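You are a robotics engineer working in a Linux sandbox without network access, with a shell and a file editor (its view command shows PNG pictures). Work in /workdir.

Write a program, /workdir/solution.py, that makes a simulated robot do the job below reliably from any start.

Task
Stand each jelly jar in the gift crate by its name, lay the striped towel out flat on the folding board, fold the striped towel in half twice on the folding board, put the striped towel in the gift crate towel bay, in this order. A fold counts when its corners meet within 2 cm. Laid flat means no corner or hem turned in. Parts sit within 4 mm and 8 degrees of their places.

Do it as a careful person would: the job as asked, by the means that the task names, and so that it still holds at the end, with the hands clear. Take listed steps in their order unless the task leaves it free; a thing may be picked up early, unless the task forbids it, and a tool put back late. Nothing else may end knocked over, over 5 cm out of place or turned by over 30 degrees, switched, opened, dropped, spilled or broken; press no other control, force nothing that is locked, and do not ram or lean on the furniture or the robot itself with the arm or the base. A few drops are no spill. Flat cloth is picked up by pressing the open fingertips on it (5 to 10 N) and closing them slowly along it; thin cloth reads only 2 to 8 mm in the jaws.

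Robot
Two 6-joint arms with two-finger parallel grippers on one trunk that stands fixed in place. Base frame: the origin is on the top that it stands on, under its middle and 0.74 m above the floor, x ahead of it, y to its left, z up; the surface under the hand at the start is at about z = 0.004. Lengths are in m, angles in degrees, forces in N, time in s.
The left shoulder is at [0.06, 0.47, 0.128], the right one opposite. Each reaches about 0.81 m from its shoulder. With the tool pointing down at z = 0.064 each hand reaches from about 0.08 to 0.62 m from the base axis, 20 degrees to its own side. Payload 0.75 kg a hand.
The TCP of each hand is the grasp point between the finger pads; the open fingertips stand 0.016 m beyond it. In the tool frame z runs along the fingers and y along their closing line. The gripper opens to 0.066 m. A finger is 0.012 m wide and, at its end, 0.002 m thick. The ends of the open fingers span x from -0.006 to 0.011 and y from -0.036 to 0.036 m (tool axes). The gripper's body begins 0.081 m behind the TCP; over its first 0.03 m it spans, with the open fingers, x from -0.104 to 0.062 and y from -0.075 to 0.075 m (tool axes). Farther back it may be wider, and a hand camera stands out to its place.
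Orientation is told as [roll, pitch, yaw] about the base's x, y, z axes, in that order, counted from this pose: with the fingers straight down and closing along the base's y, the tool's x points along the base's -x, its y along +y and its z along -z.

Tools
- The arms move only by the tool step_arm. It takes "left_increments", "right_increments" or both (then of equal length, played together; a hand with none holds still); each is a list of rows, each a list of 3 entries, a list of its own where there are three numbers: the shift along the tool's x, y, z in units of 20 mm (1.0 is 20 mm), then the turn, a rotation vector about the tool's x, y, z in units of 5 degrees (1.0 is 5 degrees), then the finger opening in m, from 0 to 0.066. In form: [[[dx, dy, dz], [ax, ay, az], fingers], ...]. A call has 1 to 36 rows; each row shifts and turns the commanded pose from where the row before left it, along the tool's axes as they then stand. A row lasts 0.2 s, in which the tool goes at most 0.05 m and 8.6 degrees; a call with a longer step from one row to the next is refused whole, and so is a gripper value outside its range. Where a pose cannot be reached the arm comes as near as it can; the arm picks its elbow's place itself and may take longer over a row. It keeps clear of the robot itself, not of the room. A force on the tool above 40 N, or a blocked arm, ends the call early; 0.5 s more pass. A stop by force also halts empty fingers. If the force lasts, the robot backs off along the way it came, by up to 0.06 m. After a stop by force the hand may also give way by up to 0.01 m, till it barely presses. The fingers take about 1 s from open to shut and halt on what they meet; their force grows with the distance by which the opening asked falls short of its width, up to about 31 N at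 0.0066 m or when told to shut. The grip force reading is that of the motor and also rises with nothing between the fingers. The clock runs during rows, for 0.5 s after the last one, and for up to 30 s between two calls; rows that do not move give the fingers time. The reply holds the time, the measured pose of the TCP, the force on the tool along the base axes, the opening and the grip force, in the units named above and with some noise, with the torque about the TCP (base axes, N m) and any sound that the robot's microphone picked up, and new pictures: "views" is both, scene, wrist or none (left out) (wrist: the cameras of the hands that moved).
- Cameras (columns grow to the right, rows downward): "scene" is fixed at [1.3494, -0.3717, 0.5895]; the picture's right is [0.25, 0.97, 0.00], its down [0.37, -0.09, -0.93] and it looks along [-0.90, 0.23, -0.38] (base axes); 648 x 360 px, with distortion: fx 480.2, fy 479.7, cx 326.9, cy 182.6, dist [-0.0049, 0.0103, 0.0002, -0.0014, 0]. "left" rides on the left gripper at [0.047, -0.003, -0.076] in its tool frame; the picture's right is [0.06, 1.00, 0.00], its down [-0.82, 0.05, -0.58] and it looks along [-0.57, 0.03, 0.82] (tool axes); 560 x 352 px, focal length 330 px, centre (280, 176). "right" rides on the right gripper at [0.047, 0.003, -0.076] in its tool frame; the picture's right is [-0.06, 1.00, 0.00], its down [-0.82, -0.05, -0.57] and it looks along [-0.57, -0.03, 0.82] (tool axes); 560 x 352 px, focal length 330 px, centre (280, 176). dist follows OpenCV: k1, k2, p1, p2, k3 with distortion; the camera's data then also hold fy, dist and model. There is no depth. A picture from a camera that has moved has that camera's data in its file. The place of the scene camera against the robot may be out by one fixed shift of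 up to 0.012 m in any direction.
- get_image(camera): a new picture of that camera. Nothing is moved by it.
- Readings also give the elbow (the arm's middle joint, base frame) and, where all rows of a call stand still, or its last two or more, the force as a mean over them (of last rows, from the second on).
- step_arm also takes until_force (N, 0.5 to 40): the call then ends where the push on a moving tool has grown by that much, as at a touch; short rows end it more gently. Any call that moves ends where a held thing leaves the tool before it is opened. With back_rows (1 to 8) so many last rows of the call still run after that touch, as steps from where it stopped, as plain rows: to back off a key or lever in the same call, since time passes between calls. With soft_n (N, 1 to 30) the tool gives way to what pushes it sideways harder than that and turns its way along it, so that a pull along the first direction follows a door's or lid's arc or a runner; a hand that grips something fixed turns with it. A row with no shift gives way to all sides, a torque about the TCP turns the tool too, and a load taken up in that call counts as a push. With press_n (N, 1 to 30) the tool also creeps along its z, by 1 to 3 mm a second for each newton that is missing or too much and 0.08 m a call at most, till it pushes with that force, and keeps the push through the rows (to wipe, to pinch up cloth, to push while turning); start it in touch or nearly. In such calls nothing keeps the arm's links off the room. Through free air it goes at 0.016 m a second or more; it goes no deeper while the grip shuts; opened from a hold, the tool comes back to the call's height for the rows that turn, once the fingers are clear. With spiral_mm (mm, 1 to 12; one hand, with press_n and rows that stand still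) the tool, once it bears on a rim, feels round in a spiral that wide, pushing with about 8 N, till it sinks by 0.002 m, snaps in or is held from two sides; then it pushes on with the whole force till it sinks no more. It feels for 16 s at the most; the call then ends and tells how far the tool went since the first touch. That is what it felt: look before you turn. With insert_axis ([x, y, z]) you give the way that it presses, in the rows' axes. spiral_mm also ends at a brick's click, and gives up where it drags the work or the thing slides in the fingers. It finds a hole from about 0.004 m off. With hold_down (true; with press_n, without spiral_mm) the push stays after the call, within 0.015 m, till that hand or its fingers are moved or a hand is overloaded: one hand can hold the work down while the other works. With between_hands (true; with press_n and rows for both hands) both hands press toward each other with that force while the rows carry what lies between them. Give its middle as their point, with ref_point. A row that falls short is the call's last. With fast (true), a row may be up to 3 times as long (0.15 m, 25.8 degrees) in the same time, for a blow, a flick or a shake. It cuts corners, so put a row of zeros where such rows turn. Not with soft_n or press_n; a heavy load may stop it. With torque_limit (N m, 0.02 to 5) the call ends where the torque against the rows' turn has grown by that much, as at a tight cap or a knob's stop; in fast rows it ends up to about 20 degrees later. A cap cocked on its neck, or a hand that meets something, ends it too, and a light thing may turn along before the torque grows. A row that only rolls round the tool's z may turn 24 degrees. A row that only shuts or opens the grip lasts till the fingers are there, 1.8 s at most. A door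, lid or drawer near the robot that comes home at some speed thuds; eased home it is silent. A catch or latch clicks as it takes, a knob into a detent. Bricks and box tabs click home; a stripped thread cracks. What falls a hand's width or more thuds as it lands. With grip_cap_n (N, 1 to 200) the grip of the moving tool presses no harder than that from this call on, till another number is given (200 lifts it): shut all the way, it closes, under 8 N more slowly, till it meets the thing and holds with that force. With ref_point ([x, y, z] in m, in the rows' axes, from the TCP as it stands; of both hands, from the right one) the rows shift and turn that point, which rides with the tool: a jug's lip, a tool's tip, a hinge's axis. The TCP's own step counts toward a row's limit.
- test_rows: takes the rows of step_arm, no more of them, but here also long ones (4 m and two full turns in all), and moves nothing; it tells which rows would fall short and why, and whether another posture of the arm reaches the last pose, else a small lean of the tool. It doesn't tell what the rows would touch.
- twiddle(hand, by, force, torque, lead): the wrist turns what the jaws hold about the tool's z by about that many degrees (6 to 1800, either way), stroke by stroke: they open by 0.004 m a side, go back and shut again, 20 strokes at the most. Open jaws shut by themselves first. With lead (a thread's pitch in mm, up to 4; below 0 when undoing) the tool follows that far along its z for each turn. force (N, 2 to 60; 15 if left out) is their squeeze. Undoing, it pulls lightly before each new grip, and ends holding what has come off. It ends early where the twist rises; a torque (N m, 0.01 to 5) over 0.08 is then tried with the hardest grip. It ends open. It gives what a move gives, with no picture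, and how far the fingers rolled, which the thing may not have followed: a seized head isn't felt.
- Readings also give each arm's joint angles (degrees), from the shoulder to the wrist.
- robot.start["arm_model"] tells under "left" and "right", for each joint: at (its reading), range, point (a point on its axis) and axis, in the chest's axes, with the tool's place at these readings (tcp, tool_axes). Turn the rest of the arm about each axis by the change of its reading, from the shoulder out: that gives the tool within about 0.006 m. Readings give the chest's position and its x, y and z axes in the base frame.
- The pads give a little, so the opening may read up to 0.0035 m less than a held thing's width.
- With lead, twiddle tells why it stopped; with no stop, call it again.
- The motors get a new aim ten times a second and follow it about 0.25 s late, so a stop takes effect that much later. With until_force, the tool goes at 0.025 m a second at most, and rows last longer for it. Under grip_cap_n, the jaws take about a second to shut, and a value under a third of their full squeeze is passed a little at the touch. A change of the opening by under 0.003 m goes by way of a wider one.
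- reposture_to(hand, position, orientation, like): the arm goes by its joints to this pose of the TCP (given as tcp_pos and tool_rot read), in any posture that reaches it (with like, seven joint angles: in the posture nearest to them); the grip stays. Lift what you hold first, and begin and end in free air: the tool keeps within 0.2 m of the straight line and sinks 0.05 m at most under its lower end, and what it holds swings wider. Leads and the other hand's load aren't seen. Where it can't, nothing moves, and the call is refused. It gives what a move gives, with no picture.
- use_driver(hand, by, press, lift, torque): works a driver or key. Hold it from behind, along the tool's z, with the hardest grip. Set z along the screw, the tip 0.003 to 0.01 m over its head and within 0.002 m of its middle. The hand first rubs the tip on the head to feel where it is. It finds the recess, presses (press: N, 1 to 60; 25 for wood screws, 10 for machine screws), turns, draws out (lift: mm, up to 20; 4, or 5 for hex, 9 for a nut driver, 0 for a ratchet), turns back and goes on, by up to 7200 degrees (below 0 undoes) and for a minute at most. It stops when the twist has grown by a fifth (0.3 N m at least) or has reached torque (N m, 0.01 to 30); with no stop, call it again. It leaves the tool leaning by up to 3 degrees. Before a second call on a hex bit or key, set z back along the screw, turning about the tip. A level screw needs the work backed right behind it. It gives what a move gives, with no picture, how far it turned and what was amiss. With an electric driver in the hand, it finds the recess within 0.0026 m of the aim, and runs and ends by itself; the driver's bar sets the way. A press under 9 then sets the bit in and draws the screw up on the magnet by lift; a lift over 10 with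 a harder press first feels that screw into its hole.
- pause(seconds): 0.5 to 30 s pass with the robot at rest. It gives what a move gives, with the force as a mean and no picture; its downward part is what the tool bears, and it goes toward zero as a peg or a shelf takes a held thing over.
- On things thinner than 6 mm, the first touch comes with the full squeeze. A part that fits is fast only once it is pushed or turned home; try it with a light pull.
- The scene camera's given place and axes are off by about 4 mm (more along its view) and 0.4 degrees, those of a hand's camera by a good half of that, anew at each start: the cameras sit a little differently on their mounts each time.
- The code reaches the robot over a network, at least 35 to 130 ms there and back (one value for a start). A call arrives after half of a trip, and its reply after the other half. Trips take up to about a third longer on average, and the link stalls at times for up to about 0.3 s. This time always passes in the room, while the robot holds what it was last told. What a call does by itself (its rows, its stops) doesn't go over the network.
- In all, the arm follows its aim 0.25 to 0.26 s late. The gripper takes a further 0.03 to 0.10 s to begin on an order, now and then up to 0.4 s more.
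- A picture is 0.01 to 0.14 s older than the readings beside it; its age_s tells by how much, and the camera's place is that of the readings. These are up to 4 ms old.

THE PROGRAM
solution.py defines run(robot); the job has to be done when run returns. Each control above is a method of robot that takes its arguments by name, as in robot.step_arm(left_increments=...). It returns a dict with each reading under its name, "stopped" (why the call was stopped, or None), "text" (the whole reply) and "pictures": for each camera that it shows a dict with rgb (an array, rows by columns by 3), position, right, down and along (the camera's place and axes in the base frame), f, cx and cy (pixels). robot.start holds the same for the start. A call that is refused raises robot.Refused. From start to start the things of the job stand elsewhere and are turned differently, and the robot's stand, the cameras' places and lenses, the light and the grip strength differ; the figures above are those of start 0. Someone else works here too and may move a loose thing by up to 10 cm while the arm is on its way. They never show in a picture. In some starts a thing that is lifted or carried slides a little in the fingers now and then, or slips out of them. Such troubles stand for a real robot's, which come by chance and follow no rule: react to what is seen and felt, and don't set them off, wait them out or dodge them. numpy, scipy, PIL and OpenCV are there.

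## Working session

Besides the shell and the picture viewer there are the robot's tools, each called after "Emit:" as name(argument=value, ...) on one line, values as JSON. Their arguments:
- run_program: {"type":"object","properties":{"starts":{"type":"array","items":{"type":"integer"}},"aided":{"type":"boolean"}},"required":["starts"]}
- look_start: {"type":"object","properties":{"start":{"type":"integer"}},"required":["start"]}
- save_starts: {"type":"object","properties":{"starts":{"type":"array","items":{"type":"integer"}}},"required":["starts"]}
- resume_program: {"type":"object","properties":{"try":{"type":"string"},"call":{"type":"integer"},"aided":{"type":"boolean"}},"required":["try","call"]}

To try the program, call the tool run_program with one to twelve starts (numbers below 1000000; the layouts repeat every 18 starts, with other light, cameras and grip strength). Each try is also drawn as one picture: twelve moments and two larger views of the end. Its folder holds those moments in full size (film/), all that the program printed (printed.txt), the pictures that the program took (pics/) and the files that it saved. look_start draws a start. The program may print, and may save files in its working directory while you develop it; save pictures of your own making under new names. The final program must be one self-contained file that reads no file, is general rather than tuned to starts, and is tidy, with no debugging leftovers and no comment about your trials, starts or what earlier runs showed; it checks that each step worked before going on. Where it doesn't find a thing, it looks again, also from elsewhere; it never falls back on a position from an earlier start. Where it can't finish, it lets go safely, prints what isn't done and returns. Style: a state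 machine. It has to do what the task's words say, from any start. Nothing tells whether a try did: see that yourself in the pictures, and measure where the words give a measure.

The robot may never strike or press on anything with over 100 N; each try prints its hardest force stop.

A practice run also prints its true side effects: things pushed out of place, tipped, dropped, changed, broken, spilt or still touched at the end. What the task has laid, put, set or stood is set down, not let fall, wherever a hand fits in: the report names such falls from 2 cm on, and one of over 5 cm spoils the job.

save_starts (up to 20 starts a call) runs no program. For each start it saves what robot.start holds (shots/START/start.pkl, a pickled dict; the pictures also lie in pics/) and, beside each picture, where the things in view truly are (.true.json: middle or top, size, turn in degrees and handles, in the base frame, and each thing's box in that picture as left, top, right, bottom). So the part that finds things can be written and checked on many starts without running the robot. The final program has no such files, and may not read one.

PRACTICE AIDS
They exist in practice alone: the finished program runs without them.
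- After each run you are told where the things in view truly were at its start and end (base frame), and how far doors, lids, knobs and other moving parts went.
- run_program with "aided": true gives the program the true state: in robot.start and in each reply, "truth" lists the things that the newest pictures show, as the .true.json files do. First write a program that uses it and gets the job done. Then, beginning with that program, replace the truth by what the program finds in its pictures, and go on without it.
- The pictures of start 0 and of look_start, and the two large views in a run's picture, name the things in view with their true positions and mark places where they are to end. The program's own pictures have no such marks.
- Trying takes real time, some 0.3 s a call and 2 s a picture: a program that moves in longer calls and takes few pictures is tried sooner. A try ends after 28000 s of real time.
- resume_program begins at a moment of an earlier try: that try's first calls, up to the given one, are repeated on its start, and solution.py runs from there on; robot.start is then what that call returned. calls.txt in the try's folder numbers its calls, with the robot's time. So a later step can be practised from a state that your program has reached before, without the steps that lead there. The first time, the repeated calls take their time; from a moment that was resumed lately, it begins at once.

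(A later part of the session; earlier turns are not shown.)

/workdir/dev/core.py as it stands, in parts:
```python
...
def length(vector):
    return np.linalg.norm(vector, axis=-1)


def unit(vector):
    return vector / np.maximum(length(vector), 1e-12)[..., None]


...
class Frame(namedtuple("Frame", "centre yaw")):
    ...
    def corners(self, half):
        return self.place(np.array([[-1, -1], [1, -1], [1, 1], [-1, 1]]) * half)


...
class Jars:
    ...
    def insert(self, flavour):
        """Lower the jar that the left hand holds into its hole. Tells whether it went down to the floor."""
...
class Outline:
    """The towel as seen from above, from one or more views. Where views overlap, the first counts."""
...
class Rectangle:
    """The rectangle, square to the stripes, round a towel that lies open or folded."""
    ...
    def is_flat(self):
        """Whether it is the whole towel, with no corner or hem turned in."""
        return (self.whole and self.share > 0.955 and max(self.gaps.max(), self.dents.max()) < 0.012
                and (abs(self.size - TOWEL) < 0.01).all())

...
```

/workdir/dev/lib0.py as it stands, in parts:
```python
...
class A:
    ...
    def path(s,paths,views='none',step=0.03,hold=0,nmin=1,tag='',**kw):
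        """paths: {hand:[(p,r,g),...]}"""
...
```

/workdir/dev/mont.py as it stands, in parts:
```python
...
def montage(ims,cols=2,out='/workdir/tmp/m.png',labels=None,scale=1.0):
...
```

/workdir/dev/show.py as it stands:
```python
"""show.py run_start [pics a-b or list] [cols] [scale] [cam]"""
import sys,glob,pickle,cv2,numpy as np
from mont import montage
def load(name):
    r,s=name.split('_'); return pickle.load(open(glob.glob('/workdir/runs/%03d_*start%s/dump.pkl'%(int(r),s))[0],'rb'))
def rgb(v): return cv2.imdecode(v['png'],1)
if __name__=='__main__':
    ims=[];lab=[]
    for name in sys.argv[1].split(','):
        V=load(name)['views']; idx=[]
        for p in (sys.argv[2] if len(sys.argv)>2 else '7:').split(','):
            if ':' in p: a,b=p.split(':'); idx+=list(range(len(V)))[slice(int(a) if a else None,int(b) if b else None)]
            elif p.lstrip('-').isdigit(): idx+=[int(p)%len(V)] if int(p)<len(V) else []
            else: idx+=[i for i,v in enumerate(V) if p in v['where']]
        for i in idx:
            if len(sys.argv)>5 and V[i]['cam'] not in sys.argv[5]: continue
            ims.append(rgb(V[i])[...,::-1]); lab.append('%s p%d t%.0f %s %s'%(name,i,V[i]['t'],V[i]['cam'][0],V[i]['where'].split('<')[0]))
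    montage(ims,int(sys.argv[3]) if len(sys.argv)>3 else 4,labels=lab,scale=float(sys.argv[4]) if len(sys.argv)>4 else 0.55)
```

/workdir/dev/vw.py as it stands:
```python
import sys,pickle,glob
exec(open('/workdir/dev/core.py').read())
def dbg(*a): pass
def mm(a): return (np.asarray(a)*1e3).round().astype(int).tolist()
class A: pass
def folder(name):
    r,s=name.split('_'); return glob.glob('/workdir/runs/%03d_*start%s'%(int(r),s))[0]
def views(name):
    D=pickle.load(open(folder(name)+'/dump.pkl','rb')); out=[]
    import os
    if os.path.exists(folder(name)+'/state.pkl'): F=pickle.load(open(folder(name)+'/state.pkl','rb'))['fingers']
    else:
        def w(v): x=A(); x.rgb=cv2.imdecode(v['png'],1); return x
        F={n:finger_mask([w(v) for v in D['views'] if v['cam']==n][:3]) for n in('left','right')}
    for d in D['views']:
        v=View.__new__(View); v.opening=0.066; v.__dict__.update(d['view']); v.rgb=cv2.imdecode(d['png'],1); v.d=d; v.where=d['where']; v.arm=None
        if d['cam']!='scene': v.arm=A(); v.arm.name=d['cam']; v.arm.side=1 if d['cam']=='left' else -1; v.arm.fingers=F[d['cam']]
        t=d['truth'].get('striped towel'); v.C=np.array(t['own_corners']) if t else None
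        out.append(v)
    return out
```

```bash
cd /workdir/dev; grep -v "^#.*PIC" ../runs/076_start28/dbg.txt | sed -n '126,175p' | cut -c1-250; python show.py 76_28 pick,approach,look_at_held 6 0.45 >/dev/null; python - <<E
from vw import *
V=views('76_28')
for i,v in enumerate(V[:62]):
    if v.d['t']>120: print(i,v.d['t'],v.where)
E
```

```text
STATE jars 125.4
GRASP peach left (np.float64(30.830889697924707), array([0., 0.])) {'peach': array([0.0656, 0.0792, 0.064 ])}
#112 t129 travel<approach<move_one  L13 [0.0711, 0.0861, 0.1352] [1.2, -2.5, 25.9] F[1.0, 10.8, -2.9] w0.0617 
#113 t130 settle<approach<move_one  L1 [0.0696, 0.0832, 0.1383] [1.0, -1.6, 25.9] F[-1.7, 6.7, -3.5] w0.0617 
LID peach [0.0668 0.079  0.0674] ([0.067, 0.079, 0.032], 0, [0.0, 0.064])
#115 t131 approach<move_one<jars  L3 [0.0722, 0.0768, 0.1018] [-0.2, -1.0, 25.9] F[-1.8, -1.4, 4.3] w0.0617 
#116 t132 settle<approach<move_one  L1 [0.0721, 0.0824, 0.094] [0.5, -1.3, 25.9] F[-1.2, -1.6, 3.1] w0.0617 
LID peach [0.067  0.0788 0.0664] ([0.067, 0.079, 0.032], 0, [0.0, 0.064])
#118 t132 approach<move_one<jars  L1 [0.0722, 0.0827, 0.0938] [0.6, -1.3, 25.9] F[-1.4, -0.2, 2.6] w0.0617 
#119 t134 pick<move_one<jars {'until_force': 14} L5 [0.0723, 0.0815, 0.0633] [0.5, -1.2, 25.8] F[-0.4, -2.3, 3.2] w0.0617 
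#120 t136 pick<move_one<jars  L3 [0.0722, 0.0817, 0.0627] [0.5, -1.1, 25.6] F[-1.4, -2.5, 7.2] w0.0436 
#121 t137 carry<pick<move_one  L4 [0.0728, 0.0861, 0.1282] [2.4, -1.9, 25.7] F[-0.4, 0.6, -6.0] w0.0442 
#122 t138 bring<insert<move_one  L9 [0.1147, 0.1026, 0.1341] [1.8, -1.1, 20.5] F[-0.9, 10.1, -2.3] w0.0 stopped in row 4 (left hand): the held thing left the tool; the commanded pose is now the measured one
#123 t140 let_go<move_one<jars  L2 [0.1147, 0.1029, 0.1339] [2.1, -1.2, 20.6] F[-1.6, 9.5, -2.8] w0.0584 
#124 t141 let_go<move_one<jars  L3 [0.1149, 0.1012, 0.1609] [2.9, -1.4, 20.7] F[-0.2, 1.4, -4.5] w0.0584 
#125 t144 travel<look_down<survey_crate  L9 [0.2486, 0.2431, 0.3565] [0.3, 14.7, 26.4] F[-7.2, 4.2, -9.1] w0.066 
#127 t147 travel<look_down<survey_crate  L7 [0.3254, 0.3391, 0.2638] [-2.5, 30.4, -4.6] F[0.6, -1.3, 4.2] w0.066 
CRATE 0.6262979 Frame(centre=array([0.3499, 0.2351]), yaw=0.0)
STANDS cherry (array([0.0003, 0.0012, 0.    ]), np.float64(0.9759092344225213)) ([0.252, 0.354, 0.038], 0, [0.006, 0.07])
STANDS peach None ([0.071, 0.077, 0.032], 0, [0.0, 0.064])
STANDS grape (array([ 0.0006, -0.0006,  0.    ]), np.float64(0.9634990735208439)) ([0.377, 0.354, 0.038], 0, [0.006, 0.07])
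STANDS mint (array([ 0.0003, -0.0016,  0.    ]), np.float64(0.9611844444439253)) ([0.439, 0.354, 0.038], 0, [0.006, 0.07])
STATE jars 146.9
#129 t150 travel<look_down<search  L9 [0.0307, 0.2133, 0.3466] [0.8, 9.8, -56.3] F[1.4, 8.0, -9.1] w0.066 
#131 t152 travel<look_down<search  L5 [0.05, 0.3231, 0.3216] [0.0, 14.4, -48.8] F[-1.4, -5.0, 5.9] w0.066 
#133 t154 travel<look_down<search  L7 [0.1036, 0.2552, 0.3334] [0.2, 6.3, -93.7] F[-1.7, 6.5, -7.5] w0.066 
GRASP peach left (np.float64(31.359719704210548), array([0., 0.])) {'peach': array([0.0693, 0.0742, 0.064 ])}
#135 t158 travel<approach<move_one  L17 [0.0792, 0.0798, 0.1418] [0.7, -1.7, 26.8] F[1.0, 10.9, -2.4] w0.063 
#136 t159 settle<approach<move_one  L1 [0.0741, 0.0774, 0.1406] [0.5, -1.7, 26.3] F[1.1, 10.5, -2.2] w0.063 
LID peach [0.0712 0.0765 0.0675] ([0.071, 0.077, 0.032], 0, [0.0, 0.064])
#138 t160 approach<move_one<jars  L3 [0.074, 0.0727, 0.0999] [-0.3, -1.2, 26.1] F[-0.5, -1.6, 3.5] w0.063 
#139 t161 settle<approach<move_one  L1 [0.0753, 0.08, 0.0925] [0.9, -1.4, 26.6] F[-0.2, -6.6, 0.9] w0.063 
LID peach [0.0711 0.0769 0.0663] ([0.071, 0.077, 0.032], 0, [0.0, 0.064])
#141 t162 approach<move_one<jars  L1 [0.0758, 0.0804, 0.0914] [0.9, -1.4, 26.5] F[0.3, -7.0, 3.0] w0.063 
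#142 t163 settle<approach<move_one  L1 [0.0761, 0.0816, 0.0907] [1.1, -1.5, 26.5] F[-0.5, -8.4, -0.6] w0.063 
#143 t164 pick<move_one<jars {'until_force': 14} L5 [0.0761, 0.0806, 0.068] [0.4, -1.2, 26.4] F[-1.4, -1.0, 4.2] w0.063 
#144 t165 settle<pick<move_one  L1 [0.0763, 0.0805, 0.0622] [0.4, -1.2, 26.4] F[-1.3, 0.4, 4.0] w0.063 
#145 t167 pick<move_one<jars  L3 [0.077, 0.0811, 0.0613] [0.6, -1.4, 25.9] F[-0.6, 1.3, 1.7] w0.0432 
#146 t168 carry<pick<move_one  L4 [0.0779, 0.0861, 0.1272] [2.1, -2.1, 26.1] F[0.5, 0.4, -5.5] w0.0442 
#147 t170 bring<insert<move_one  L9 [0.1165, 0.102, 0.1337] [1.9, -1.4, 20.5] F[-4.4, 9.8, -2.7] w0.0 stopped in row 3 (left hand): the held thing left the tool; the commanded pose is now the measured one
#148 t171 let_go<move_one<jars  L2 [0.1155, 0.1014, 0.1334] [2.2, -1.5, 20.9] F[-2.2, 9.2, -2.4] w0.0581 
#149 t172 let_go<move_one<jars  L3 [0.1161, 0.1012, 0.1607] [2.9, -1.8, 21.2] F[-0.3, 0.5, -5.7] w0.0581 
#150 t175 travel<look_down<survey_crate  L9 [0.2443, 0.2443, 0.3583] [0.1, 14.6, 26.6] F[-8.0, 3.8, -10.1] w0.066 
#152 t177 travel<look_down<survey_crate  L7 [0.3214, 0.342, 0.2614] [-2.2, 30.4, -4.1] F[1.3, -1.1, 3.7] w0.066 
CRATE 0.59013444 Frame(centre=array([0.3499, 0.2361]), yaw=0.0)
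STANDS cherry (array([0.0005, 0.0004, 0.    ]), np.float64(0.9760949025893574)) ([0.252, 0.354, 0.038], 0, [0.006, 0.07])
STANDS peach None ([0.05, 0.136, 0.022], 90, [-0.007, 0.052])
STANDS grape (array([ 0.0008, -0.0014,  0.    ]), np.float64(0.9635195692577931)) ([0.377, 0.354, 0.038], 0, [0.006, 0.07])
STANDS mint (array([ 0.0005, -0.0024,  0.    ]), np.float64(0.9611227631227051)) ([0.439, 0.354, 0.038], 0, [0.006, 0.07])
STATE jars 177.4
31 122.8 look_at_held<insert<move_one
32 125.4 move_one<jars<run
33 129.5 approach<move_one<jars
34 131.6 approach<move_one<jars
35 144.2 look_down<survey_crate<move_one
36 146.9 look_down<survey_crate<move_one
37 149.6 look_down<search<jars
38 151.6 look_down<search<jars
39 153.8 look_down<search<jars
40 158.9 approach<move_one<jars
41 161.0 approach<move_one<jars
42 174.7 look_down<survey_crate<move_one
43 177.4 look_down<survey_crate<move_one
44 180.2 look_down<search<jars
45 182.0 look_down<search<jars
46 184.2 look_down<search<jars
47 189.4 look_down<search<jars
48 195.2 look_down<search<jars
49 197.9 look_down<search<jars
50 203.3 look_down<search<jars
51 206.4 look_down<search<jars
52 209.0 look_down<search<jars
53 215.3 look_down<search<jars
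54 222.7 look_down<search<jars
55 225.6 look_down<search<jars
56 233.3 look_down<search<jars
57 235.6 look_down<search<jars
58 240.6 look_down<search<jars
59 246.4 look_down<search<jars
60 249.1 look_down<search<jars
61 254.5 look_down<search<jars
```

```bash
cd /workdir/dev; python - <<E
from vw import *
for n in ['76_18','76_20','76_25','76_27','76_30','76_24','76_23','76_33','76_35']:
    try: V=views(n)
    except Exception as e: print(n,e); continue
    print(n,[(i,round(v.d['t'])) for i,v in enumerate(V) if 'in_bay' in v.where])
print(V[-1].d['truth']['striped towel'])
E
cat e13.py; cat build.py; cat dg.sh sp.sh
```

```text
76_18 [(102, 830), (105, 844)]
76_20 [(78, 524), (81, 537), (82, 539), (83, 572), (111, 865), (114, 879)]
76_25 [(96, 703), (99, 716), (100, 718)]
76_27 [(69, 491), (72, 504), (75, 510), (76, 536), (108, 870), (111, 883)]
76_30 []
76_24 []
76_23 []
76_33 []
76_35 []
{'name': 'striped towel', 'centre': [0.244, -0.143, 0.011], 'corners': [[0.173, -0.06, 0.005], [0.186, -0.228, 0.011], [0.315, -0.221, 0.013], [0.3, -0.05, 0.005]], 'top_z': 0.027, 'own_corners': [[0.3, -0.068, 0.011], [0.297, -0.061, 0.007], [0.3, -0.05, 0.005], [0.236, -0.087, 0.005]], 'lies_open': 0.27}
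exec(open('/workdir/dev/common.py').read())
SCENES=False
LIMIT=740
def stop(job,state):
    t=job.rig.robot.t
    if state!=getattr(job,'last',None): print('%s@%d'%(state[:7],t),end=' '); job.last=state
    return bool(job.rig.robot.truth) and (state in('spread','take_out') and t>LIMIT or t>LIMIT+170)
Job.stop=stop
_check=Job.check
def check(job):
    r=_check(job); print('[%s %s]'%(r,pairs(job.rig).split('spread')[-1][:3]),end=' ')
    return 'take_out' if r=='done' and job.rig.robot.truth and job.rig.robot.t<LIMIT-200 else r
Job.check=check
run=harness(run)
"""build.py [exp]: concatenates parts into solution.py; with an experiment file it adds the debug wrapper."""
import glob,sys,os
D=os.path.dirname(os.path.abspath(__file__))
def core(): return "\n\n".join(open(f).read() for f in sorted(glob.glob(D+'/parts/*.py')))
if __name__=='__main__':
    s=core(); open(D+'/core.py','w').write(s)
    if len(sys.argv)>1 and sys.argv[1]!='final':
        s+="\n\n"+open(D+'/debug.py').read()+"\n\n"+open(D+'/'+sys.argv[1]).read().replace("exec(open('/workdir/dev/common.py').read())",open(D+'/common.py').read())
    if sys.argv[1:]==['final']: s=''.join(l for l in s.splitlines(True) if '# DBG' not in l)
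    if len(sys.argv)>1:
        compile(s,'solution.py','exec'); open(D+'/../solution.py','w').write(s); print(len(s.splitlines()),'lines')
grep -h "^NOTE\|^RESULT\|^SIGHT\|^STATE\|^OVERHANG\|^SCOOP\|^lean\|^CMD\|Error\|Trouble" ../runs/$(printf %03d $1)_*start${2:-*}/dbg.txt | sed 's/array//g; s/, /,/g' | cut -c1-${3:-230}
for s in $2; do echo "== $s"; grep -h "^STATE spread\|^STATE fold_l\|^HANDLE\|^OPEN\|^HANG\|^STRETCH\|^APEX\|Error\|Trouble" ../runs/$(printf %03d $1)_start$s/dbg.txt | python -c "
import sys,re
out=''
for l in sys.stdin:
    l=l.strip()
    if l.startswith('STATE'): out+='\n'+l.split()[1][:4]+' %d'%float(l.split()[2])
    elif l.startswith('HANDLE'): out+=' sh'+l.split()[1]
    elif l.startswith('OPEN'):
        m=re.search(r'centre=array\(\[(.*?),(.*?)\]\), yaw=np.float\d+\((.*?)\)\) \[(.*?)\] \[(.*?)\] dent (\S+) (\S+) (\S+)',l)
        f=lambda s:','.join('%d'%round(1e3*float(x)) for x in s.split())
        out+=' OPEN c%s yaw%d sz%s gaps%s dent%s side%d %s'%(f(m[1]+' '+m[2]),float(m[3]),f(m[4]),f(m[5]),f(m[6]),float(m[7]),'' if m[8]=='True' else 'PART')
    elif l.startswith('HANG'): out+=' hang'+l.split()[1][:4]
    elif l.startswith('STRETCH'): out+=' str(%s %s)'%(l.split()[1][:4],l.split()[-3][:5])
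    elif l.startswith('APEX'): out+=' apex'+('None' if l.endswith('None') else re.search(r'flaw=np.float\d+\((\d+)',l)[1])
    else: out+=' '+l[-70:]
print(out[1:])"; done
```

```bash
cd /workdir/runs; grep -H "held thing left" */dbg.txt | grep -i "move_one\|insert\|bring\|pick" | cut -c1-170; echo; grep -l "^GRASP" */dbg.txt | wc -l; grep -h "carry<pick" 076*/dbg.txt | sed 's/.*w0/w0/' | sort | uniq -c | head -30; cat 076_start28/calls.txt | sed -n '118,124p' | cut -c1-400
```

```text
012_start4/dbg.txt:#282 t446 carry<pick<jars  L5 [0.1586, 0.1872, 0.1278] [1.4, 4.4, -33.1] F[1.2, -2.7, 1.6] w0.0 stopped in row 5 (left hand): the held thing left the t
012_start5/dbg.txt:#348 t536 carry<pick<jars  L5 [0.1368, 0.282, 0.1357] [3.2, 1.6, -34.2] F[-1.6, -0.9, 0.5] w0.0 stopped in row 5 (left hand): the held thing left the t
012_start6/dbg.txt:#260 t420 carry<pick<jars  R5 [0.0083, -0.0973, 0.1301] [-1.7, 13.8, -56.7] F[0.0, -0.7, -0.5] w0.0 stopped in row 5 (right hand): the held thing left 
022_start12/dbg.txt:#39 t61 bring<insert<move_one  L9 [0.1634, 0.2874, 0.1371] [1.1, 1.3, -31.2] F[0.7, 0.9, 0.3] w0.0 stopped in row 7 (left hand): the held thing left t
069_start4/dbg.txt:#59 t77 bring<insert<move_one  L9 [0.2835, 0.2315, 0.1334] [0.7, 3.9, -10.0] F[-6.0, 7.9, -2.6] w0.0 stopped in row 9 (left hand): the held thing left 
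076_start25/dbg.txt:#98 t114 carry<pick<move_one  L5 [0.2189, 0.4493, 0.1322] [3.5, 0.0, 28.1] F[0.3, 1.5, -0.9] w0.0 stopped in row 5 (left hand): the held thing left th
076_start28/dbg.txt:#122 t138 bring<insert<move_one  L9 [0.1147, 0.1026, 0.1341] [1.8, -1.1, 20.5] F[-0.9, 10.1, -2.3] w0.0 stopped in row 4 (left hand): the held thing l
076_start28/dbg.txt:#147 t170 bring<insert<move_one  L9 [0.1165, 0.102, 0.1337] [1.9, -1.4, 20.5] F[-4.4, 9.8, -2.7] w0.0 stopped in row 3 (left hand): the held thing lef

48
      1 w0.0 stopped in row 5 (left hand): the held thing left the tool; the commanded pose is now the measured one
      6 w0.0429 
      3 w0.043 
      2 w0.0431 
     10 w0.0432 
      9 w0.0433 
      4 w0.0434 
      6 w0.0435 
      3 w0.0436 
      3 w0.0437 
      3 w0.0438 
      1 w0.0439 
      2 w0.0442 
118 132.4 s step_arm
119 134.3 s step_arm
120 135.7 s step_arm
121 137.1 s step_arm
122 138.3 s step_arm
123 140.1 s step_arm
124 141.3 s step_arm
```

```bash
cd /workdir/dev; python - <<E
from vw import *
from mont import montage
L=[('76_18',102),('76_18',105),('76_20',78),('76_20',81),('76_20',111),('76_20',114),('76_25',96),('76_25',99),('76_27',69),('76_27',72),('76_27',108),('76_27',111)]
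ims=[];lab=[];cache={}
for n,i in L:
    V=cache.setdefault(n,None) or views(n); cache[n]=V
    v=V[i]; c=v.C[:,:2].mean(0)+[-0.06,-0.08]
    t=v.d['truth']['striped towel']; c=np.array(t['centre'][:2])
    o=Outline([v],c,0.115,z=0.011,cell=0.0005)
    im=np.ascontiguousarray(np.clip(o.rgb,0,255).astype(np.uint8))
    for k,p in enumerate(v.C):
        q=((p[:2]-c+0.115)/0.0005).astype(int); cv2.circle(im,(int(q[1]),int(q[0])),4,(255,0,0),-1); cv2.putText(im,'%d:%d'%(k,p[2]*1e3),(int(q[1])-45,int(q[0])+12*k-20),0,0.45,(255,255,0),1)
    sp=max(length(a[:2]-b[:2]) for a in v.C for b in v.C)
    ims.append(im); lab.append('%s %d sp%d'%(n,i,sp*1e3))
montage(ims,4,labels=lab,scale=1.0)
E
```

```text
(no output)
```

View /workdir/tmp/m.png

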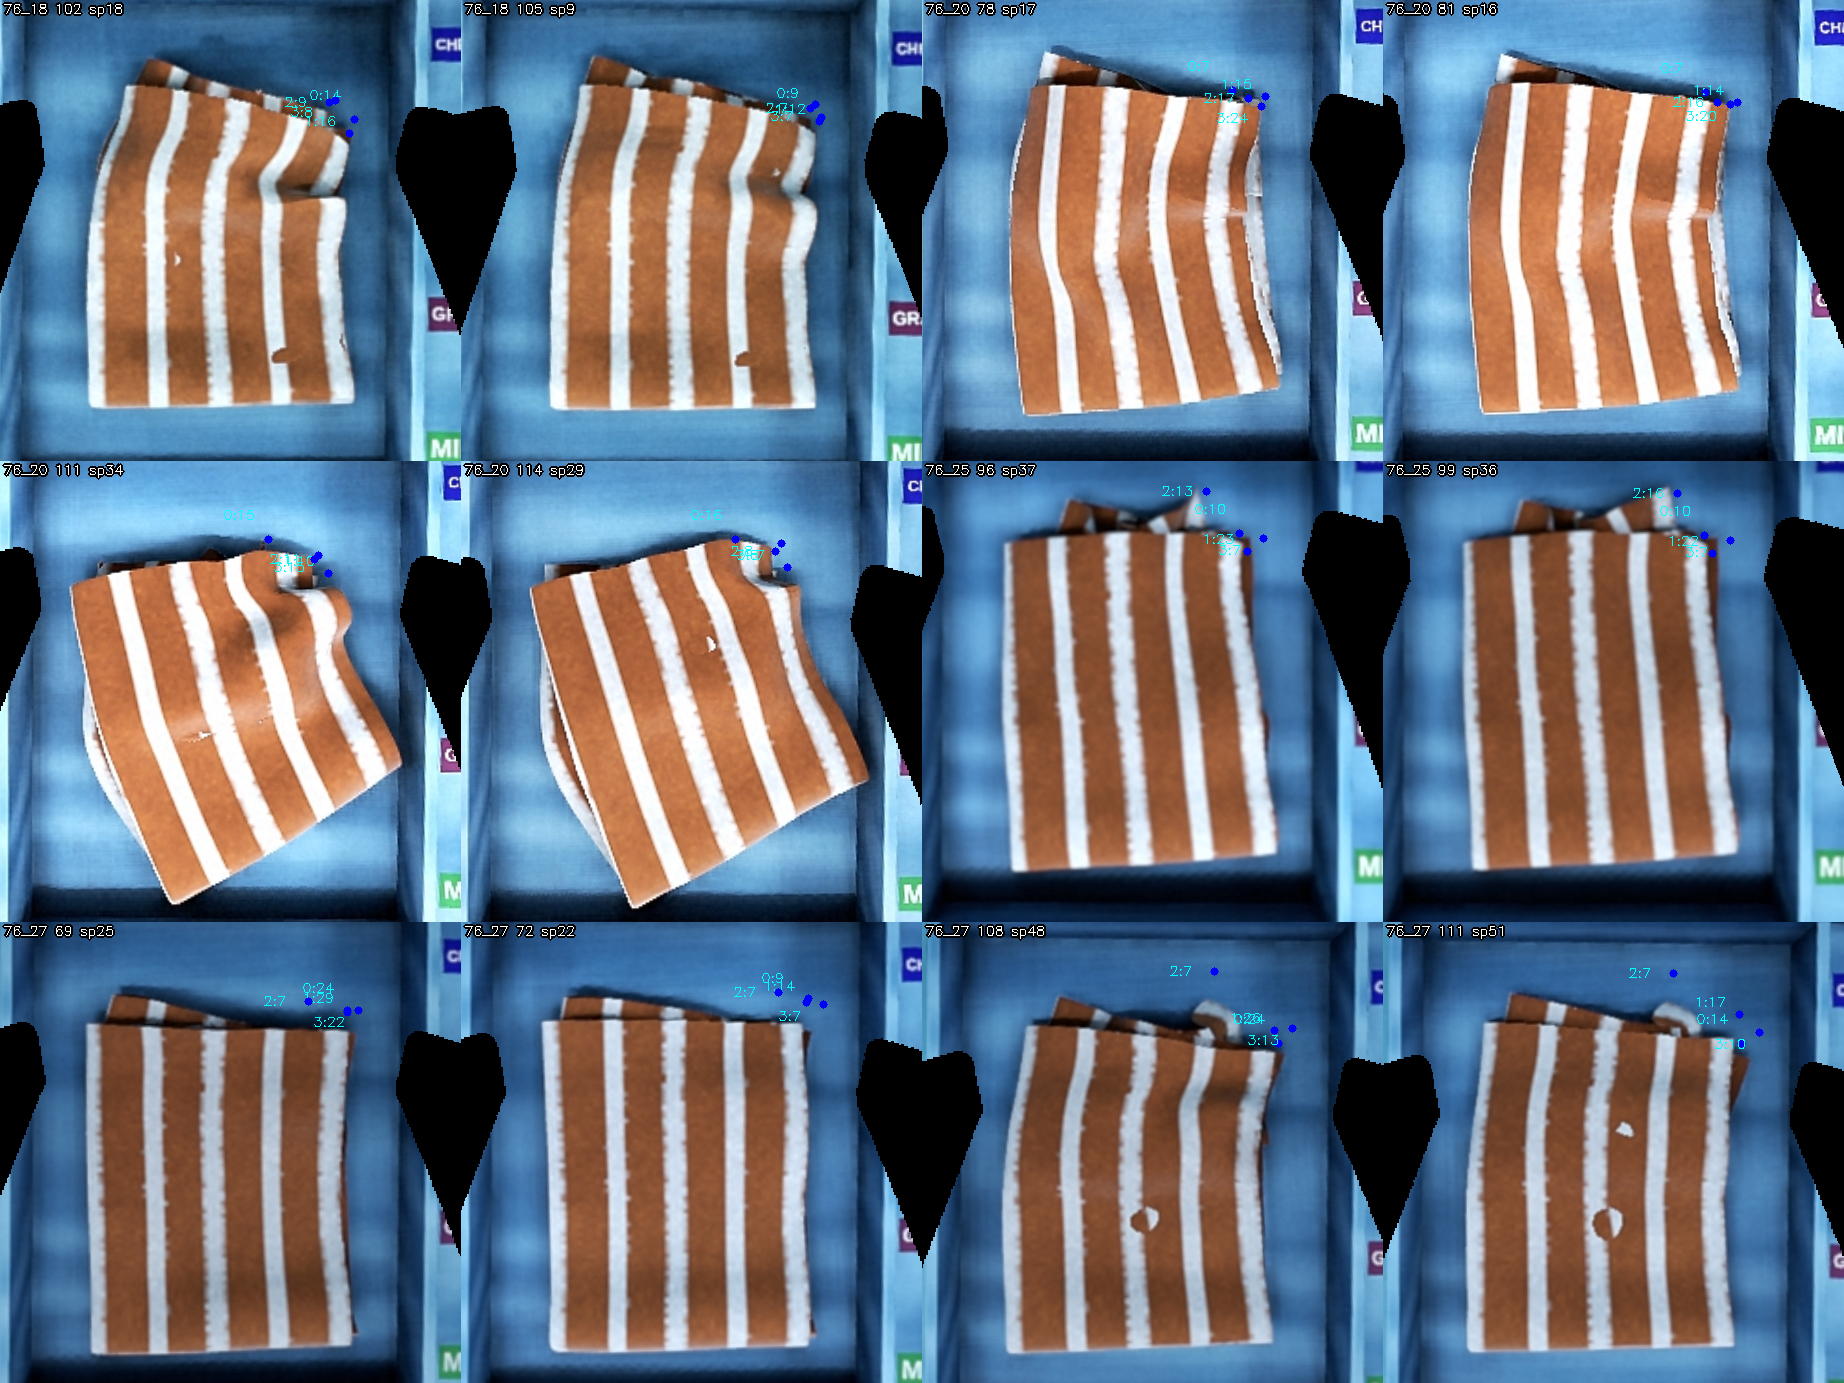

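```bash
cd /workdir/dev; for s in 25 27 20 18; do echo == $s; ./dg.sh 76 $s 210 | grep -A14 "^STATE stow" | grep -v "^--\|SIGHT\|STATE"; done | cut -c1-215; grep -n "def note" -A14 common.py debug.py | head -50
```

```text
== 25
RESULT (0.12,0.165) 0-1 [0,17,-14] 3-2 [10,-12,0] 0-3 [-11,13,2] 1-2 [-1,-16,16] spread 23 open 0.27 top 31 c0 [0.304,0.002,0.007] ('| size',[132,175],'gaps',[1,2,9,3],'dent',8,np.True_,Frame(centre=([ 0.2452,-
NOTE pressed tilt 8.21 z 6.9 Fz 9.8 Tx 0.07 xy [ 0.2624 -0.0151] w 40.7
NOTE GRASPED t681 [[261,-34,15],[297,-408,242]] [0.0061,0.0657] C [[300,-21,32],[299,-37,37],[301,-20,23],[313,-25,11]] 0.037
NOTE LEFT BEHIND [np.int64(0),np.int64(0),np.int64(0)]
NOTE PEEK t683 [[261,-79,68],[297,-408,242]] [0.0034,0.0657] C [[302,-71,84],[302,-85,82],[300,-68,75],[310,-58,67]] 0.087
NOTE LIFTED t687 [[259,38,255],[297,-409,242]] [0.0034,0.0657] C [[301,41,270],[299,29,268],[297,52,261],[305,62,252]] 0.273
NOTE IN t696 [[300,200,27],[297,-409,243]] [0.003,0.0657] C [[288,239,28],[303,245,42],[286,234,28],[286,242,8]] 0.043
NOTE OPENED t698 [[283,202,21],[297,-409,243]] [0.0441,0.0657] C [[280,243,10],[289,247,23],[259,226,13],[283,255,7]] 0.033
RESULT (0.11,0.14) 0-1 [-9,-4,-13] 3-2 [24,29,-6] 0-3 [-3,-12,3] 1-2 [30,21,10] spread 38 open 0.25 top 33 c0 [0.28,0.243,0.01] ('| size',[129,180],'gaps',[23,17,2,1],'dent',17,np.True_,Frame(centre=([0.356 ,0.
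NOTE PAT1 t708 [[316,211,19],[298,-409,243]] [0.0304,0.0657] C [[280,243,12],[292,247,25],[260,228,17],[283,255,7]] 0.03
NOTE PAT2 t712 [[286,229,17],[298,-409,244]] [0.0304,0.0657] C [[280,246,9],[287,250,15],[260,231,17],[283,258,7]] 0.03
== 27
RESULT (0.12,0.165) 0-1 [-2,2,-3] 3-2 [21,-4,2] 0-3 [-5,-8,1] 1-2 [18,-14,6] spread 24 open 0.26 top 25 c0 [0.306,-0.009,0.008] ('| size',[133,176],'gaps',[1,4,9,4],'dent',6,np.True_,Frame(centre=([ 0.2512,-0.0
NOTE pressed tilt 8.58 z 6.0 Fz 7.4 Tx 0.12 xy [ 0.2722 -0.0119] w 40.0
NOTE GRASPED t469 [[266,-26,11],[299,-408,240]] [0.0047,0.0659] C [[301,-21,26],[301,-27,31],[282,-20,24],[308,-17,25]] 0.032
NOTE LEFT BEHIND [np.int64(0),np.int64(0),np.int64(0)]
NOTE PEEK t471 [[265,-76,70],[299,-408,241]] [0.0047,0.0659] C [[302,-74,86],[301,-80,90],[281,-69,83],[309,-71,85]] 0.09
NOTE LIFTED t475 [[268,43,254],[299,-408,241]] [0.0047,0.0659] C [[303,41,271],[302,37,273],[282,49,268],[310,44,270]] 0.273
NOTE IN t484 [[317,206,28],[299,-409,241]] [0.0047,0.0659] C [[300,251,43],[303,251,46],[296,229,40],[299,257,41]] 0.047
NOTE OPENED t486 [[300,208,21],[299,-409,241]] [0.0443,0.0659] C [[287,254,24],[286,254,29],[282,234,7],[286,259,22]] 0.035
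RESULT (0.11,0.14) 0-1 [1,0,-5] 3-2 [4,25,15] 0-3 [1,-5,2] 1-2 [4,20,22] spread 30 open 0.24 top 36 c0 [0.287,0.254,0.024] ('| size',[130,176],'gaps',[17,15,1,3],'dent',16,np.True_,Frame(centre=([0.3688,0.1893]
NOTE PAT1 t496 [[333,214,22],[299,-409,241]] [0.0295,0.0659] C [[288,251,31],[288,250,36],[284,235,7],[286,256,26]] 0.036
NOTE PAT2 t500 [[303,235,17],[299,-409,242]] [0.0295,0.0659] C [[281,254,9],[280,254,10],[275,239,7],[282,261,7]] 0.027
RESULT (0.12,0.165) 0-1 [0,4,-7] 3-2 [5,0,2] 0-3 [-8,-4,1] 1-2 [-3,-8,10] spread 14 open 0.27 top 21 c0 [0.299,-0.009,0.012] ('| size',[134,179],'gaps',[6,8,6,7],'dent',8,np.True_,Frame(centre=([ 0.2505,-0.0962
NOTE pressed tilt 8.44 z 6.0 Fz 7.8 Tx -0.01 xy [ 0.2657 -0.0212] w 40.3
NOTE GRASPED t848 [[264,-34,8],[300,-407,244]] [0.004,0.0659] C [[302,-40,25],[296,-42,32],[293,-16,20],[306,-39,23]] 0.037
NOTE LEFT BEHIND [np.int64(0),np.int64(0),np.int64(0)]
NOTE PEEK t849 [[268,-86,68],[300,-407,244]] [0.004,0.0659] C [[304,-96,85],[300,-99,91],[300,-79,83],[312,-86,84]] 0.095
NOTE LIFTED t853 [[261,36,258],[300,-407,244]] [0.004,0.0659] C [[296,27,274],[291,22,279],[290,48,273],[302,34,274]] 0.283
NOTE IN t863 [[315,208,25],[300,-407,245]] [0.004,0.0659] C [[309,255,40],[316,249,46],[295,245,45],[303,259,44]] 0.047
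NOTE OPENED t865 [[299,209,20],[300,-407,245]] [0.0443,0.0659] C [[297,257,33],[312,243,58],[252,232,20],[281,261,16]] 0.058
RESULT (0.11,0.14) 0-1 [7,2,-2] 3-2 [28,39,6] 0-3 [8,-7,11] 1-2 [29,30,19] spread 51 open 0.25 top 36 c0 [0.288,0.255,0.024] ('| size',[132,173],'gaps',[4,7,21,27],'dent',18,np.True_,Frame(centre=([0.3558,0.184
NOTE PAT1 t875 [[321,212,19],[300,-407,245]] [0.0306,0.0659] C [[289,256,20],[279,253,30],[253,220,8],[280,263,14]] 0.03
NOTE PAT2 t879 [[294,234,17],[300,-407,245]] [0.0306,0.0659] C [[286,256,12],[272,254,15],[251,221,7],[280,264,10]] 0.026
== 20
RESULT (0.12,0.165) 0-1 [-10,11,-3] 3-2 [6,-12,7] 0-3 [-10,15,-11] 1-2 [6,-8,-1] spread 21 open 0.26 top 30 c0 [0.297,-0.049,0.005] ('| size',[131,178],'gaps',[2,4,9,4],'dent',8,np.True_,Frame(centre=([ 0.2445,
NOTE pressed tilt 8.86 z 5.5 Fz 8.5 Tx 0.08 xy [ 0.2609 -0.0696] w 40.0
NOTE GRASPED t500 [[260,-82,8],[299,-398,245]] [0.0043,0.0657] C [[288,-74,18],[302,-79,28],[296,-78,27],[300,-91,32]] 0.035
NOTE LEFT BEHIND [np.int64(0),np.int64(0),np.int64(0)]
NOTE PEEK t502 [[257,-108,54],[299,-398,245]] [0.004,0.0657] C [[285,-100,66],[301,-109,70],[293,-110,72],[298,-126,69]] 0.081
NOTE LIFTED t506 [[263,-8,267],[299,-399,245]] [0.004,0.0657] C [[286,4,280],[305,-7,283],[295,-10,289],[304,-24,288]] 0.291
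NOTE IN t516 [[305,155,27],[299,-399,245]] [0.0034,0.0657] C [[294,180,37],[298,197,41],[298,193,42],[315,200,46]] 0.052
NOTE OPENED t518 [[288,155,24],[299,-399,245]] [0.0443,0.0657] C [[280,190,7],[283,207,15],[284,198,17],[288,205,24]] 0.04
RESULT (0.11,0.14) 0-1 [-3,-17,-8] 3-2 [4,7,7] 0-3 [-8,-15,-17] 1-2 [-1,9,-2] spread 24 open 0.23 top 40 c0 [0.28,0.19,0.007] ('| size',[130,176],'gaps',[26,26,2,7],'dent',23,np.True_,Frame(centre=([0.3508,0.14
NOTE PAT1 t529 [[314,166,18],[298,-399,245]] [0.0304,0.0657] C [[280,195,12],[287,211,18],[288,201,19],[293,207,28]] 0.034
NOTE PAT2 t534 [[284,187,15],[298,-399,245]] [0.0304,0.0657] C [[280,197,7],[284,212,12],[285,203,13],[286,209,14]] 0.033
RESULT (0.12,0.165) 0-1 [-3,0,-5] 3-2 [-1,-2,2] 0-3 [5,6,-7] 1-2 [7,4,0] spread 10 open 0.27 top 21 c0 [0.324,-0.054,0.005] ('| size',[131,177],'gaps',[4,2,4,4],'dent',4,np.True_,Frame(centre=([ 0.2547,-0.1468]
NOTE pressed tilt 8.19 z 5.0 Fz 9.8 Tx 0.10 xy [ 0.2727 -0.0695] w 41.2
NOTE GRASPED t843 [[270,-84,9],[299,-399,246]] [0.004,0.066] C [[301,-58,7],[303,-61,12],[310,-78,24],[309,-78,28]] 0.035
NOTE LEFT BEHIND [np.int64(0),np.int64(17),np.int64(180)]
NOTE PEEK t844 [[267,-106,48],[299,-399,246]] [0.004,0.066] C [[298,-78,56],[309,-90,52],[308,-99,62],[307,-99,66]] 0.073
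NOTE LIFTED t849 [[274,-9,267],[300,-399,246]] [0.004,0.066] C [[299,20,277],[314,4,274],[310,-2,284],[310,-2,288]] 0.29
NOTE IN t858 [[305,154,27],[300,-399,247]] [0.004,0.066] C [[279,167,15],[295,196,29],[292,189,39],[293,191,40]] 0.049
NOTE OPENED t860 [[289,156,21],[300,-399,247]] [0.044,0.066] C [[276,164,15],[293,194,10],[286,187,11],[284,189,16]] 0.041
RESULT (0.11,0.14) 0-1 [-17,-30,5] 3-2 [-2,2,4] 0-3 [-8,-25,0] 1-2 [7,7,-1] spread 35 open 0.23 top 41 c0 [0.276,0.164,0.015] ('| size',[144,165],'gaps',[29,37,12,25],'dent',21,np.True_,Frame(centre=([0.3587,0.
NOTE PAT1 t870 [[315,159,17],[300,-399,247]] [0.0301,0.066] C [[280,170,21],[289,195,13],[283,190,19],[282,190,21]] 0.041
NOTE PAT2 t875 [[284,172,17],[300,-400,247]] [0.0301,0.066] C [[273,164,12],[289,194,7],[281,189,7],[278,193,7]] 0.04
== 18
RESULT (0.12,0.165) 0-1 [-1,8,-1] 3-2 [3,-1,1] 0-3 [3,0,2] 1-2 [7,-9,4] spread 12 open 0.26 top 21 c0 [0.312,0.044,0.008] ('| size',[132,174],'gaps',[4,1,1,2],'dent',7,np.True_,Frame(centre=([ 0.2475,-0.0459]),
NOTE pressed tilt 7.25 z 5.8 Fz 9.6 Tx 0.09 xy [0.2673 0.0264] w 40.6
NOTE GRASPED t806 [[263,10,10],[296,-412,244]] [0.0043,0.0655] C [[311,11,30],[312,6,26],[293,19,20],[303,22,22]] 0.037
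NOTE LEFT BEHIND [np.int64(0),np.int64(0),np.int64(0)]
NOTE PEEK t808 [[260,-37,70],[296,-412,244]] [0.0043,0.0655] C [[306,-40,91],[311,-48,82],[292,-29,81],[301,-25,85]] 0.097
NOTE LIFTED t812 [[265,84,256],[296,-412,244]] [0.0043,0.0655] C [[306,79,275],[310,70,267],[292,91,268],[301,95,272]] 0.281
NOTE IN t822 [[308,258,25],[296,-412,244]] [0.0043,0.0655] C [[302,308,44],[315,308,39],[293,285,38],[289,296,37]] 0.049
NOTE OPENED t824 [[292,258,21],[296,-412,244]] [0.0438,0.0655] C [[287,315,14],[294,313,16],[278,303,9],[277,306,8]] 0.039
RESULT (0.11,0.14) 0-1 [-7,2,-2] 3-2 [-1,3,-1] 0-3 [10,9,6] 1-2 [16,10,7] spread 20 open 0.22 top 39 c0 [0.287,0.315,0.014] ('| size',[130,170],'gaps',[5,8,27,24],'dent',18,np.True_,Frame(centre=([0.3468,0.2485
NOTE PAT1 t835 [[313,276,20],[296,-412,245]] [0.0299,0.0655] C [[288,317,15],[292,314,17],[276,304,7],[279,309,7]] 0.033
NOTE PAT2 t840 [[288,299,17],[296,-412,245]] [0.0299,0.0655] C [[286,318,8],[288,317,10],[279,312,7],[278,316,7]] 0.032
common.py:40:def note(F,tag,cam=0):
common.py-41-    rig=F.rig
common.py-42-    if not rig.robot.truth: return
common.py-43-    if cam!=0 and (cam or SCENES): rig.look(cam)
common.py-44-    t=rig.robot.truth.get('striped towel'); C=true_corners(rig) if t else []
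common.py-45-    dbg('NOTE',tag,'t%.0f'%rig.robot.t,[mm(a.pose.at) for a in rig.arms],[a.width for a in rig.arms],'C',str(mm(C)).replace(' ',''),t and t['top_z'])
common.py-46-SCENES=True
common.py-47-def tip(a,end,tag):
common.py-48-    p=a.pose; o=p.at-a.width/2*p.axes[:,1]*np.sign(p.axes[2,1])
common.py-49-    dbg('NOTE tip',tag,'in %.1f side %.1f z %.1f'%(1e3*(o[:2]-end.at)@end.way,1e3*(o[:2]-end.at)@end.side,1e3*o[2]),'at',mm(o),a.force,a.width)
```

```bash
cd /workdir/dev; grep -n "def tip" -A8 common.py debug.py; for s in 29 20 25 18 27; do echo == $s; grep -h "^NOTE TIP\|^TIP\|SCOOP\|^OVERHANG\|^SIGHT" ../runs/076_start$s/dbg.txt | cut -c1-130 | head -32; done
```

```text
common.py:47:def tip(a,end,tag):
common.py-48-    p=a.pose; o=p.at-a.width/2*p.axes[:,1]*np.sign(p.axes[2,1])
common.py-49-    dbg('NOTE tip',tag,'in %.1f side %.1f z %.1f'%(1e3*(o[:2]-end.at)@end.way,1e3*(o[:2]-end.at)@end.side,1e3*o[2]),'at',mm(o),a.force,a.width)
== 29
OVERHANG -39
OVERHANG 11
SIGHT 1
NOTE SCOOPED t380 [[298, 403, 241], [260, -355, 26]] [0.0655, 0.0] C [[321,2,10],[323,-7,10],[329,-360,10],[329,-351,5]] 0.011
OVERHANG 12
SIGHT 1
NOTE SCOOPED t404 [[298, 403, 241], [262, -355, 28]] [0.0655, 0.0] C [[321,2,10],[323,-7,10],[329,-360,10],[329,-351,5]] 0.011
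OVERHANG 12
SIGHT 2
NOTE SCOOPED t428 [[298, 403, 241], [259, -349, 27]] [0.0655, 0.0019] C [[321,2,10],[323,-7,10],[329,-358,12],[330,-350,5]] 0.03
OVERHANG 11
SIGHT 1
NOTE SCOOPED t452 [[298, 403, 242], [260, -353, 26]] [0.0655, 0.0] C [[321,2,10],[323,-7,10],[330,-359,12],[330,-350,5]] 0.012
OVERHANG 11
SIGHT 0
NOTE SCOOPED t476 [[298, 403, 242], [262, -352, 26]] [0.0655, 0.0] C [[321,2,10],[323,-7,10],[330,-359,12],[330,-350,5]] 0.012
OVERHANG 11
SIGHT 1
NOTE SCOOPED t500 [[298, 403, 242], [260, -355, 26]] [0.0655, 0.0] C [[321,2,10],[323,-7,10],[330,-359,12],[330,-350,5]] 0.012
== 20
OVERHANG -42
OVERHANG 10
SIGHT -3
NOTE SCOOPED t372 [[297, 401, 243], [260, -403, 28]] [0.066, 0.0019] C [[296,-43,5],[308,-55,13],[327,-407,14],[327,-398,5]] 0.03
OVERHANG 9
SIGHT -3
NOTE SCOOPED t397 [[297, 401, 243], [259, -401, 27]] [0.066, 0.0019] C [[296,-43,5],[308,-55,13],[328,-407,13],[328,-398,5]] 0.03
OVERHANG 9
SIGHT -3
NOTE SCOOPED t422 [[297, 401, 243], [261, -400, 27]] [0.066, 0.0019] C [[296,-43,5],[308,-55,13],[328,-407,13],[328,-398,5]] 0.029
OVERHANG 9
OVERHANG 15
SIGHT -3
NOTE SCOOPED t463 [[297, 401, 243], [258, -404, 26]] [0.066, 0.0025] C [[297,-49,5],[308,-61,13],[327,-411,12],[326,-404,5]] 0.036
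SIGHT -4
OVERHANG -42
OVERHANG 10
SIGHT -3
NOTE SCOOPED t803 [[297, 399, 247], [250, -396, 25]] [0.066, 0.0025] C [[323,-54,5],[327,-56,13],[319,-404,21],[317,-409,9]] 0.034
SIGHT -5
== 25
OVERHANG -50
OVERHANG 13
SIGHT -3
NOTE SCOOPED t598 [[295, 401, 243], [256, -351, 27]] [0.0654, 0.0019] C [[323,-361,16],[323,-350,5],[306,1,6],[316,-11,5]] 0.031
OVERHANG 11
SIGHT -4
NOTE SCOOPED t621 [[295, 401, 244], [258, -351, 25]] [0.0654, 0.0019] C [[325,-361,15],[324,-349,5],[306,1,6],[316,-11,5]] 0.03
OVERHANG 11
SIGHT -4
NOTE SCOOPED t645 [[295, 401, 244], [257, -348, 26]] [0.0654, 0.0023] C [[320,-359,17],[317,-348,5],[306,1,6],[316,-11,5]] 0.032
SIGHT -5
== 18
OVERHANG -41
OVERHANG 12
SIGHT -2
NOTE SCOOPED t766 [[298, 398, 245], [255, -295, 28]] [0.0658, 0.0023] C [[320,-308,12],[314,-308,12],[309,46,5],[312,44,5]] 0.037
SIGHT -1
== 27
OVERHANG -44
OVERHANG 12
SIGHT -2
NOTE SCOOPED t433 [[298, 402, 244], [253, -352, 27]] [0.0659, 0.0025] C [[311,-354,21],[307,-358,7],[291,-3,5],[311,-8,7]] 0.036
SIGHT -3
OVERHANG -31
OVERHANG 13
SIGHT 0
NOTE SCOOPED t810 [[298, 400, 244], [260, -351, 28]] [0.0659, 0.0025] C [[306,-355,9],[308,-356,5],[304,-5,9],[309,-6,10]] 0.033
SIGHT -4
```

```bash
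cd /workdir/dev; cat > /tmp/c.py <<E
import sys; sys.path.insert(0,'/workdir/dev')
from vw import *
from mont import montage
from multiprocessing import Pool
def f(n):
    V=views(n); out=[]
    for i,v in enumerate(V):
        if v.where.startswith('view<find') and v.d['truth'].get('striped towel',{}).get('lies_open',0)>0.9:
            t=v.d['truth']['striped towel']; o=Outline([v],np.array(t['centre'][:2]),0.28)
            try: b=Rectangle(o)
            except Exception: continue
            if b.share<0.93 or b.is_flat() or not b.whole: continue
            k=b.gaps.argmax(); c=b.corners[k]+0.02*unit(b.frame.centre-b.corners[k])
            z=Outline([v],c,0.05,cell=0.0005); im=np.ascontiguousarray(np.clip(z.rgb,0,255).astype(np.uint8))[...,::-1].copy()
            p=v.C[length(v.C[:,:2]-b.corners[k]).argmin()]
            q=((p[:2]-c+0.05)/0.0005).astype(int); cv2.circle(im,(int(q[1]),int(q[0])),3,(0,0,255),-1)
            out.append((im[...,::-1],'%s t%d k%d g%d d%d z%d'%(n[3:],v.d['t'],k,b.gaps[k]*1e3,b.dents.max()*1e3,p[2]*1e3)))
    return out
R=sum(Pool(6).map(f,['76_%d'%s for s in (18,20,23,24,25,27,29,30,32,33,35)]),[])
print(len(R)); montage([r[0][...,::-1] for r in R],9,labels=[r[1] for r in R],scale=1.0)
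E
python /tmp/c.py; for s in 29 20 25 18 27; do echo == $s; grep -h "^NOTE tip\|SCOOPED" ../runs/076_start$s/dbg.txt | grep -v touch | sed 's/ at .*\] / /; s/\[\[.*\]\] \[/ [/; s/ C .*//' | cut -c6-60 | paste - - - | head -4; done; grep -n "def scoop" -A22 parts_old8/70_fold.py
```

```text
5
== 29
tip rim in -1.1 side -4.5 z 0.8 0.0655	tip shut in 11.0 side -5.9 z 25.8 0.0	SCOOPED t380  [0.0655, 0.0]
tip rim in -1.3 side -6.3 z 0.9 0.0655	tip shut in 11.1 side -6.8 z 28.1 0.0	SCOOPED t404  [0.0655, 0.0]
tip rim in 3.4 side -2.6 z 0.8 0.0655	tip shut in 16.6 side -4.0 z 26.4 0.0019	SCOOPED t428  [0.0655, 0.0019]
tip rim in -1.6 side -3.4 z 0.8 0.0651	tip shut in 12.4 side -5.0 z 26.3 0.0	SCOOPED t452  [0.0655, 0.0]
== 20
tip rim in -3.2 side -4.1 z 0.7 0.0654	tip shut in 7.2 side -4.1 z 26.9 0.0019	SCOOPED t372  [0.066, 0.0019]
tip rim in -2.3 side -2.8 z 0.9 0.0654	tip shut in 8.3 side -3.0 z 26.6 0.0019	SCOOPED t397  [0.066, 0.0019]
tip rim in -3.5 side -4.4 z 0.9 0.0657	tip shut in 8.6 side -5.1 z 26.3 0.0019	SCOOPED t422  [0.066, 0.0019]
tip rim in -1.8 side -2.6 z 1.0 0.0657	tip shut in 11.1 side -2.4 z 24.6 0.0025	SCOOPED t463  [0.066, 0.0025]
== 25
tip rim in 0.6 side -1.9 z 0.1 0.0654	tip shut in 13.0 side -2.9 z 26.1 0.0019	SCOOPED t598  [0.0654, 0.0019]
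tip rim in -0.8 side -2.0 z 0.3 0.0657	tip shut in 11.0 side -4.5 z 24.5 0.0019	SCOOPED t621  [0.0654, 0.0019]
tip rim in 2.5 side -1.5 z 0.4 0.0657	tip shut in 14.3 side -2.5 z 24.8 0.0023	SCOOPED t645  [0.0654, 0.0023]
== 18
tip rim in 2.4 side -1.7 z 2.0 0.0658	tip shut in 16.2 side -1.7 z 27.0 0.0023	SCOOPED t766  [0.0658, 0.0023]
== 27
tip rim in -1.7 side -3.8 z 1.5 0.0652	tip shut in 9.5 side -4.6 z 25.8 0.0025	SCOOPED t433  [0.0659, 0.0025]
tip rim in -1.1 side -4.5 z 1.4 0.0655	tip shut in 11.5 side -6.2 z 27.2 0.0025	SCOOPED t810  [0.0659, 0.0025]
90:    def scoop(self, arm, end):
91-        """Slide the lower fingertip under an end that stands out over the rim, and shut the hand on both its layers.
92-
93-        Unlike a pinch from above, this leaves the cloth flat in the jaws. Tells whether the hand holds.
94-        """
95-        rig, axes = self.rig, end.axes(self.SCOOP_LEAN)
96-        closing = axes[:, 1] * np.sign(axes[2, 1])
97-        goal = lambda inward, z: Goal(at_height(end.place(inward), z) + OPEN / 2 * closing, axes, OPEN)
98-        press = lambda force, way: dict(press_n=force, insert_axis=(way @ axes).tolist())
99-        rig.travel(arm, Pose(*goal(-0.013, 0.06)[:2]), OPEN)
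100-        if not self.sight(arm, end, STRIP_HEIGHT):
101-            return False
102-        rig.close_in({arm: [goal(-0.013, z) for z in (0.025, 0.012, 0.005)]}, 0.15)
103-        rig.go(arm, Goal(), least_rows=4, **press(2, -UP))
104-        tip(arm, end, 'touch')  # DBG
105-        rig.go(arm, goal(self.OVERHANG - 0.003, (arm.pose.at - arm.width / 2 * closing)[2]), speed=0.03, **press(2, -UP))
106-        rig.go(arm, Goal(), least_rows=4, **press(3, at_height(end.way, 0)))       # on to the rim
107-        tip(arm, end, 'rim'); rig.look(arm)  # DBG
108-        rig.close_in({arm: [Goal(arm.goal.at + at_height(on * end.way, up), axes) for on, up in ((0, 0.006), (0.005, 0.014))]}, 0.04)
109-        rig.go(arm, Goal(arm.goal.at - (OPEN / 2 - 0.01) * closing, None, SHUT), least_rows=7, rest=2)
110-        tip(arm, end, 'shut'); note(self, 'SCOOPED', arm)  # DBG
111-        return self.cloth.holds(arm) and arm.width > self.TWO_LAYERS
112-
```

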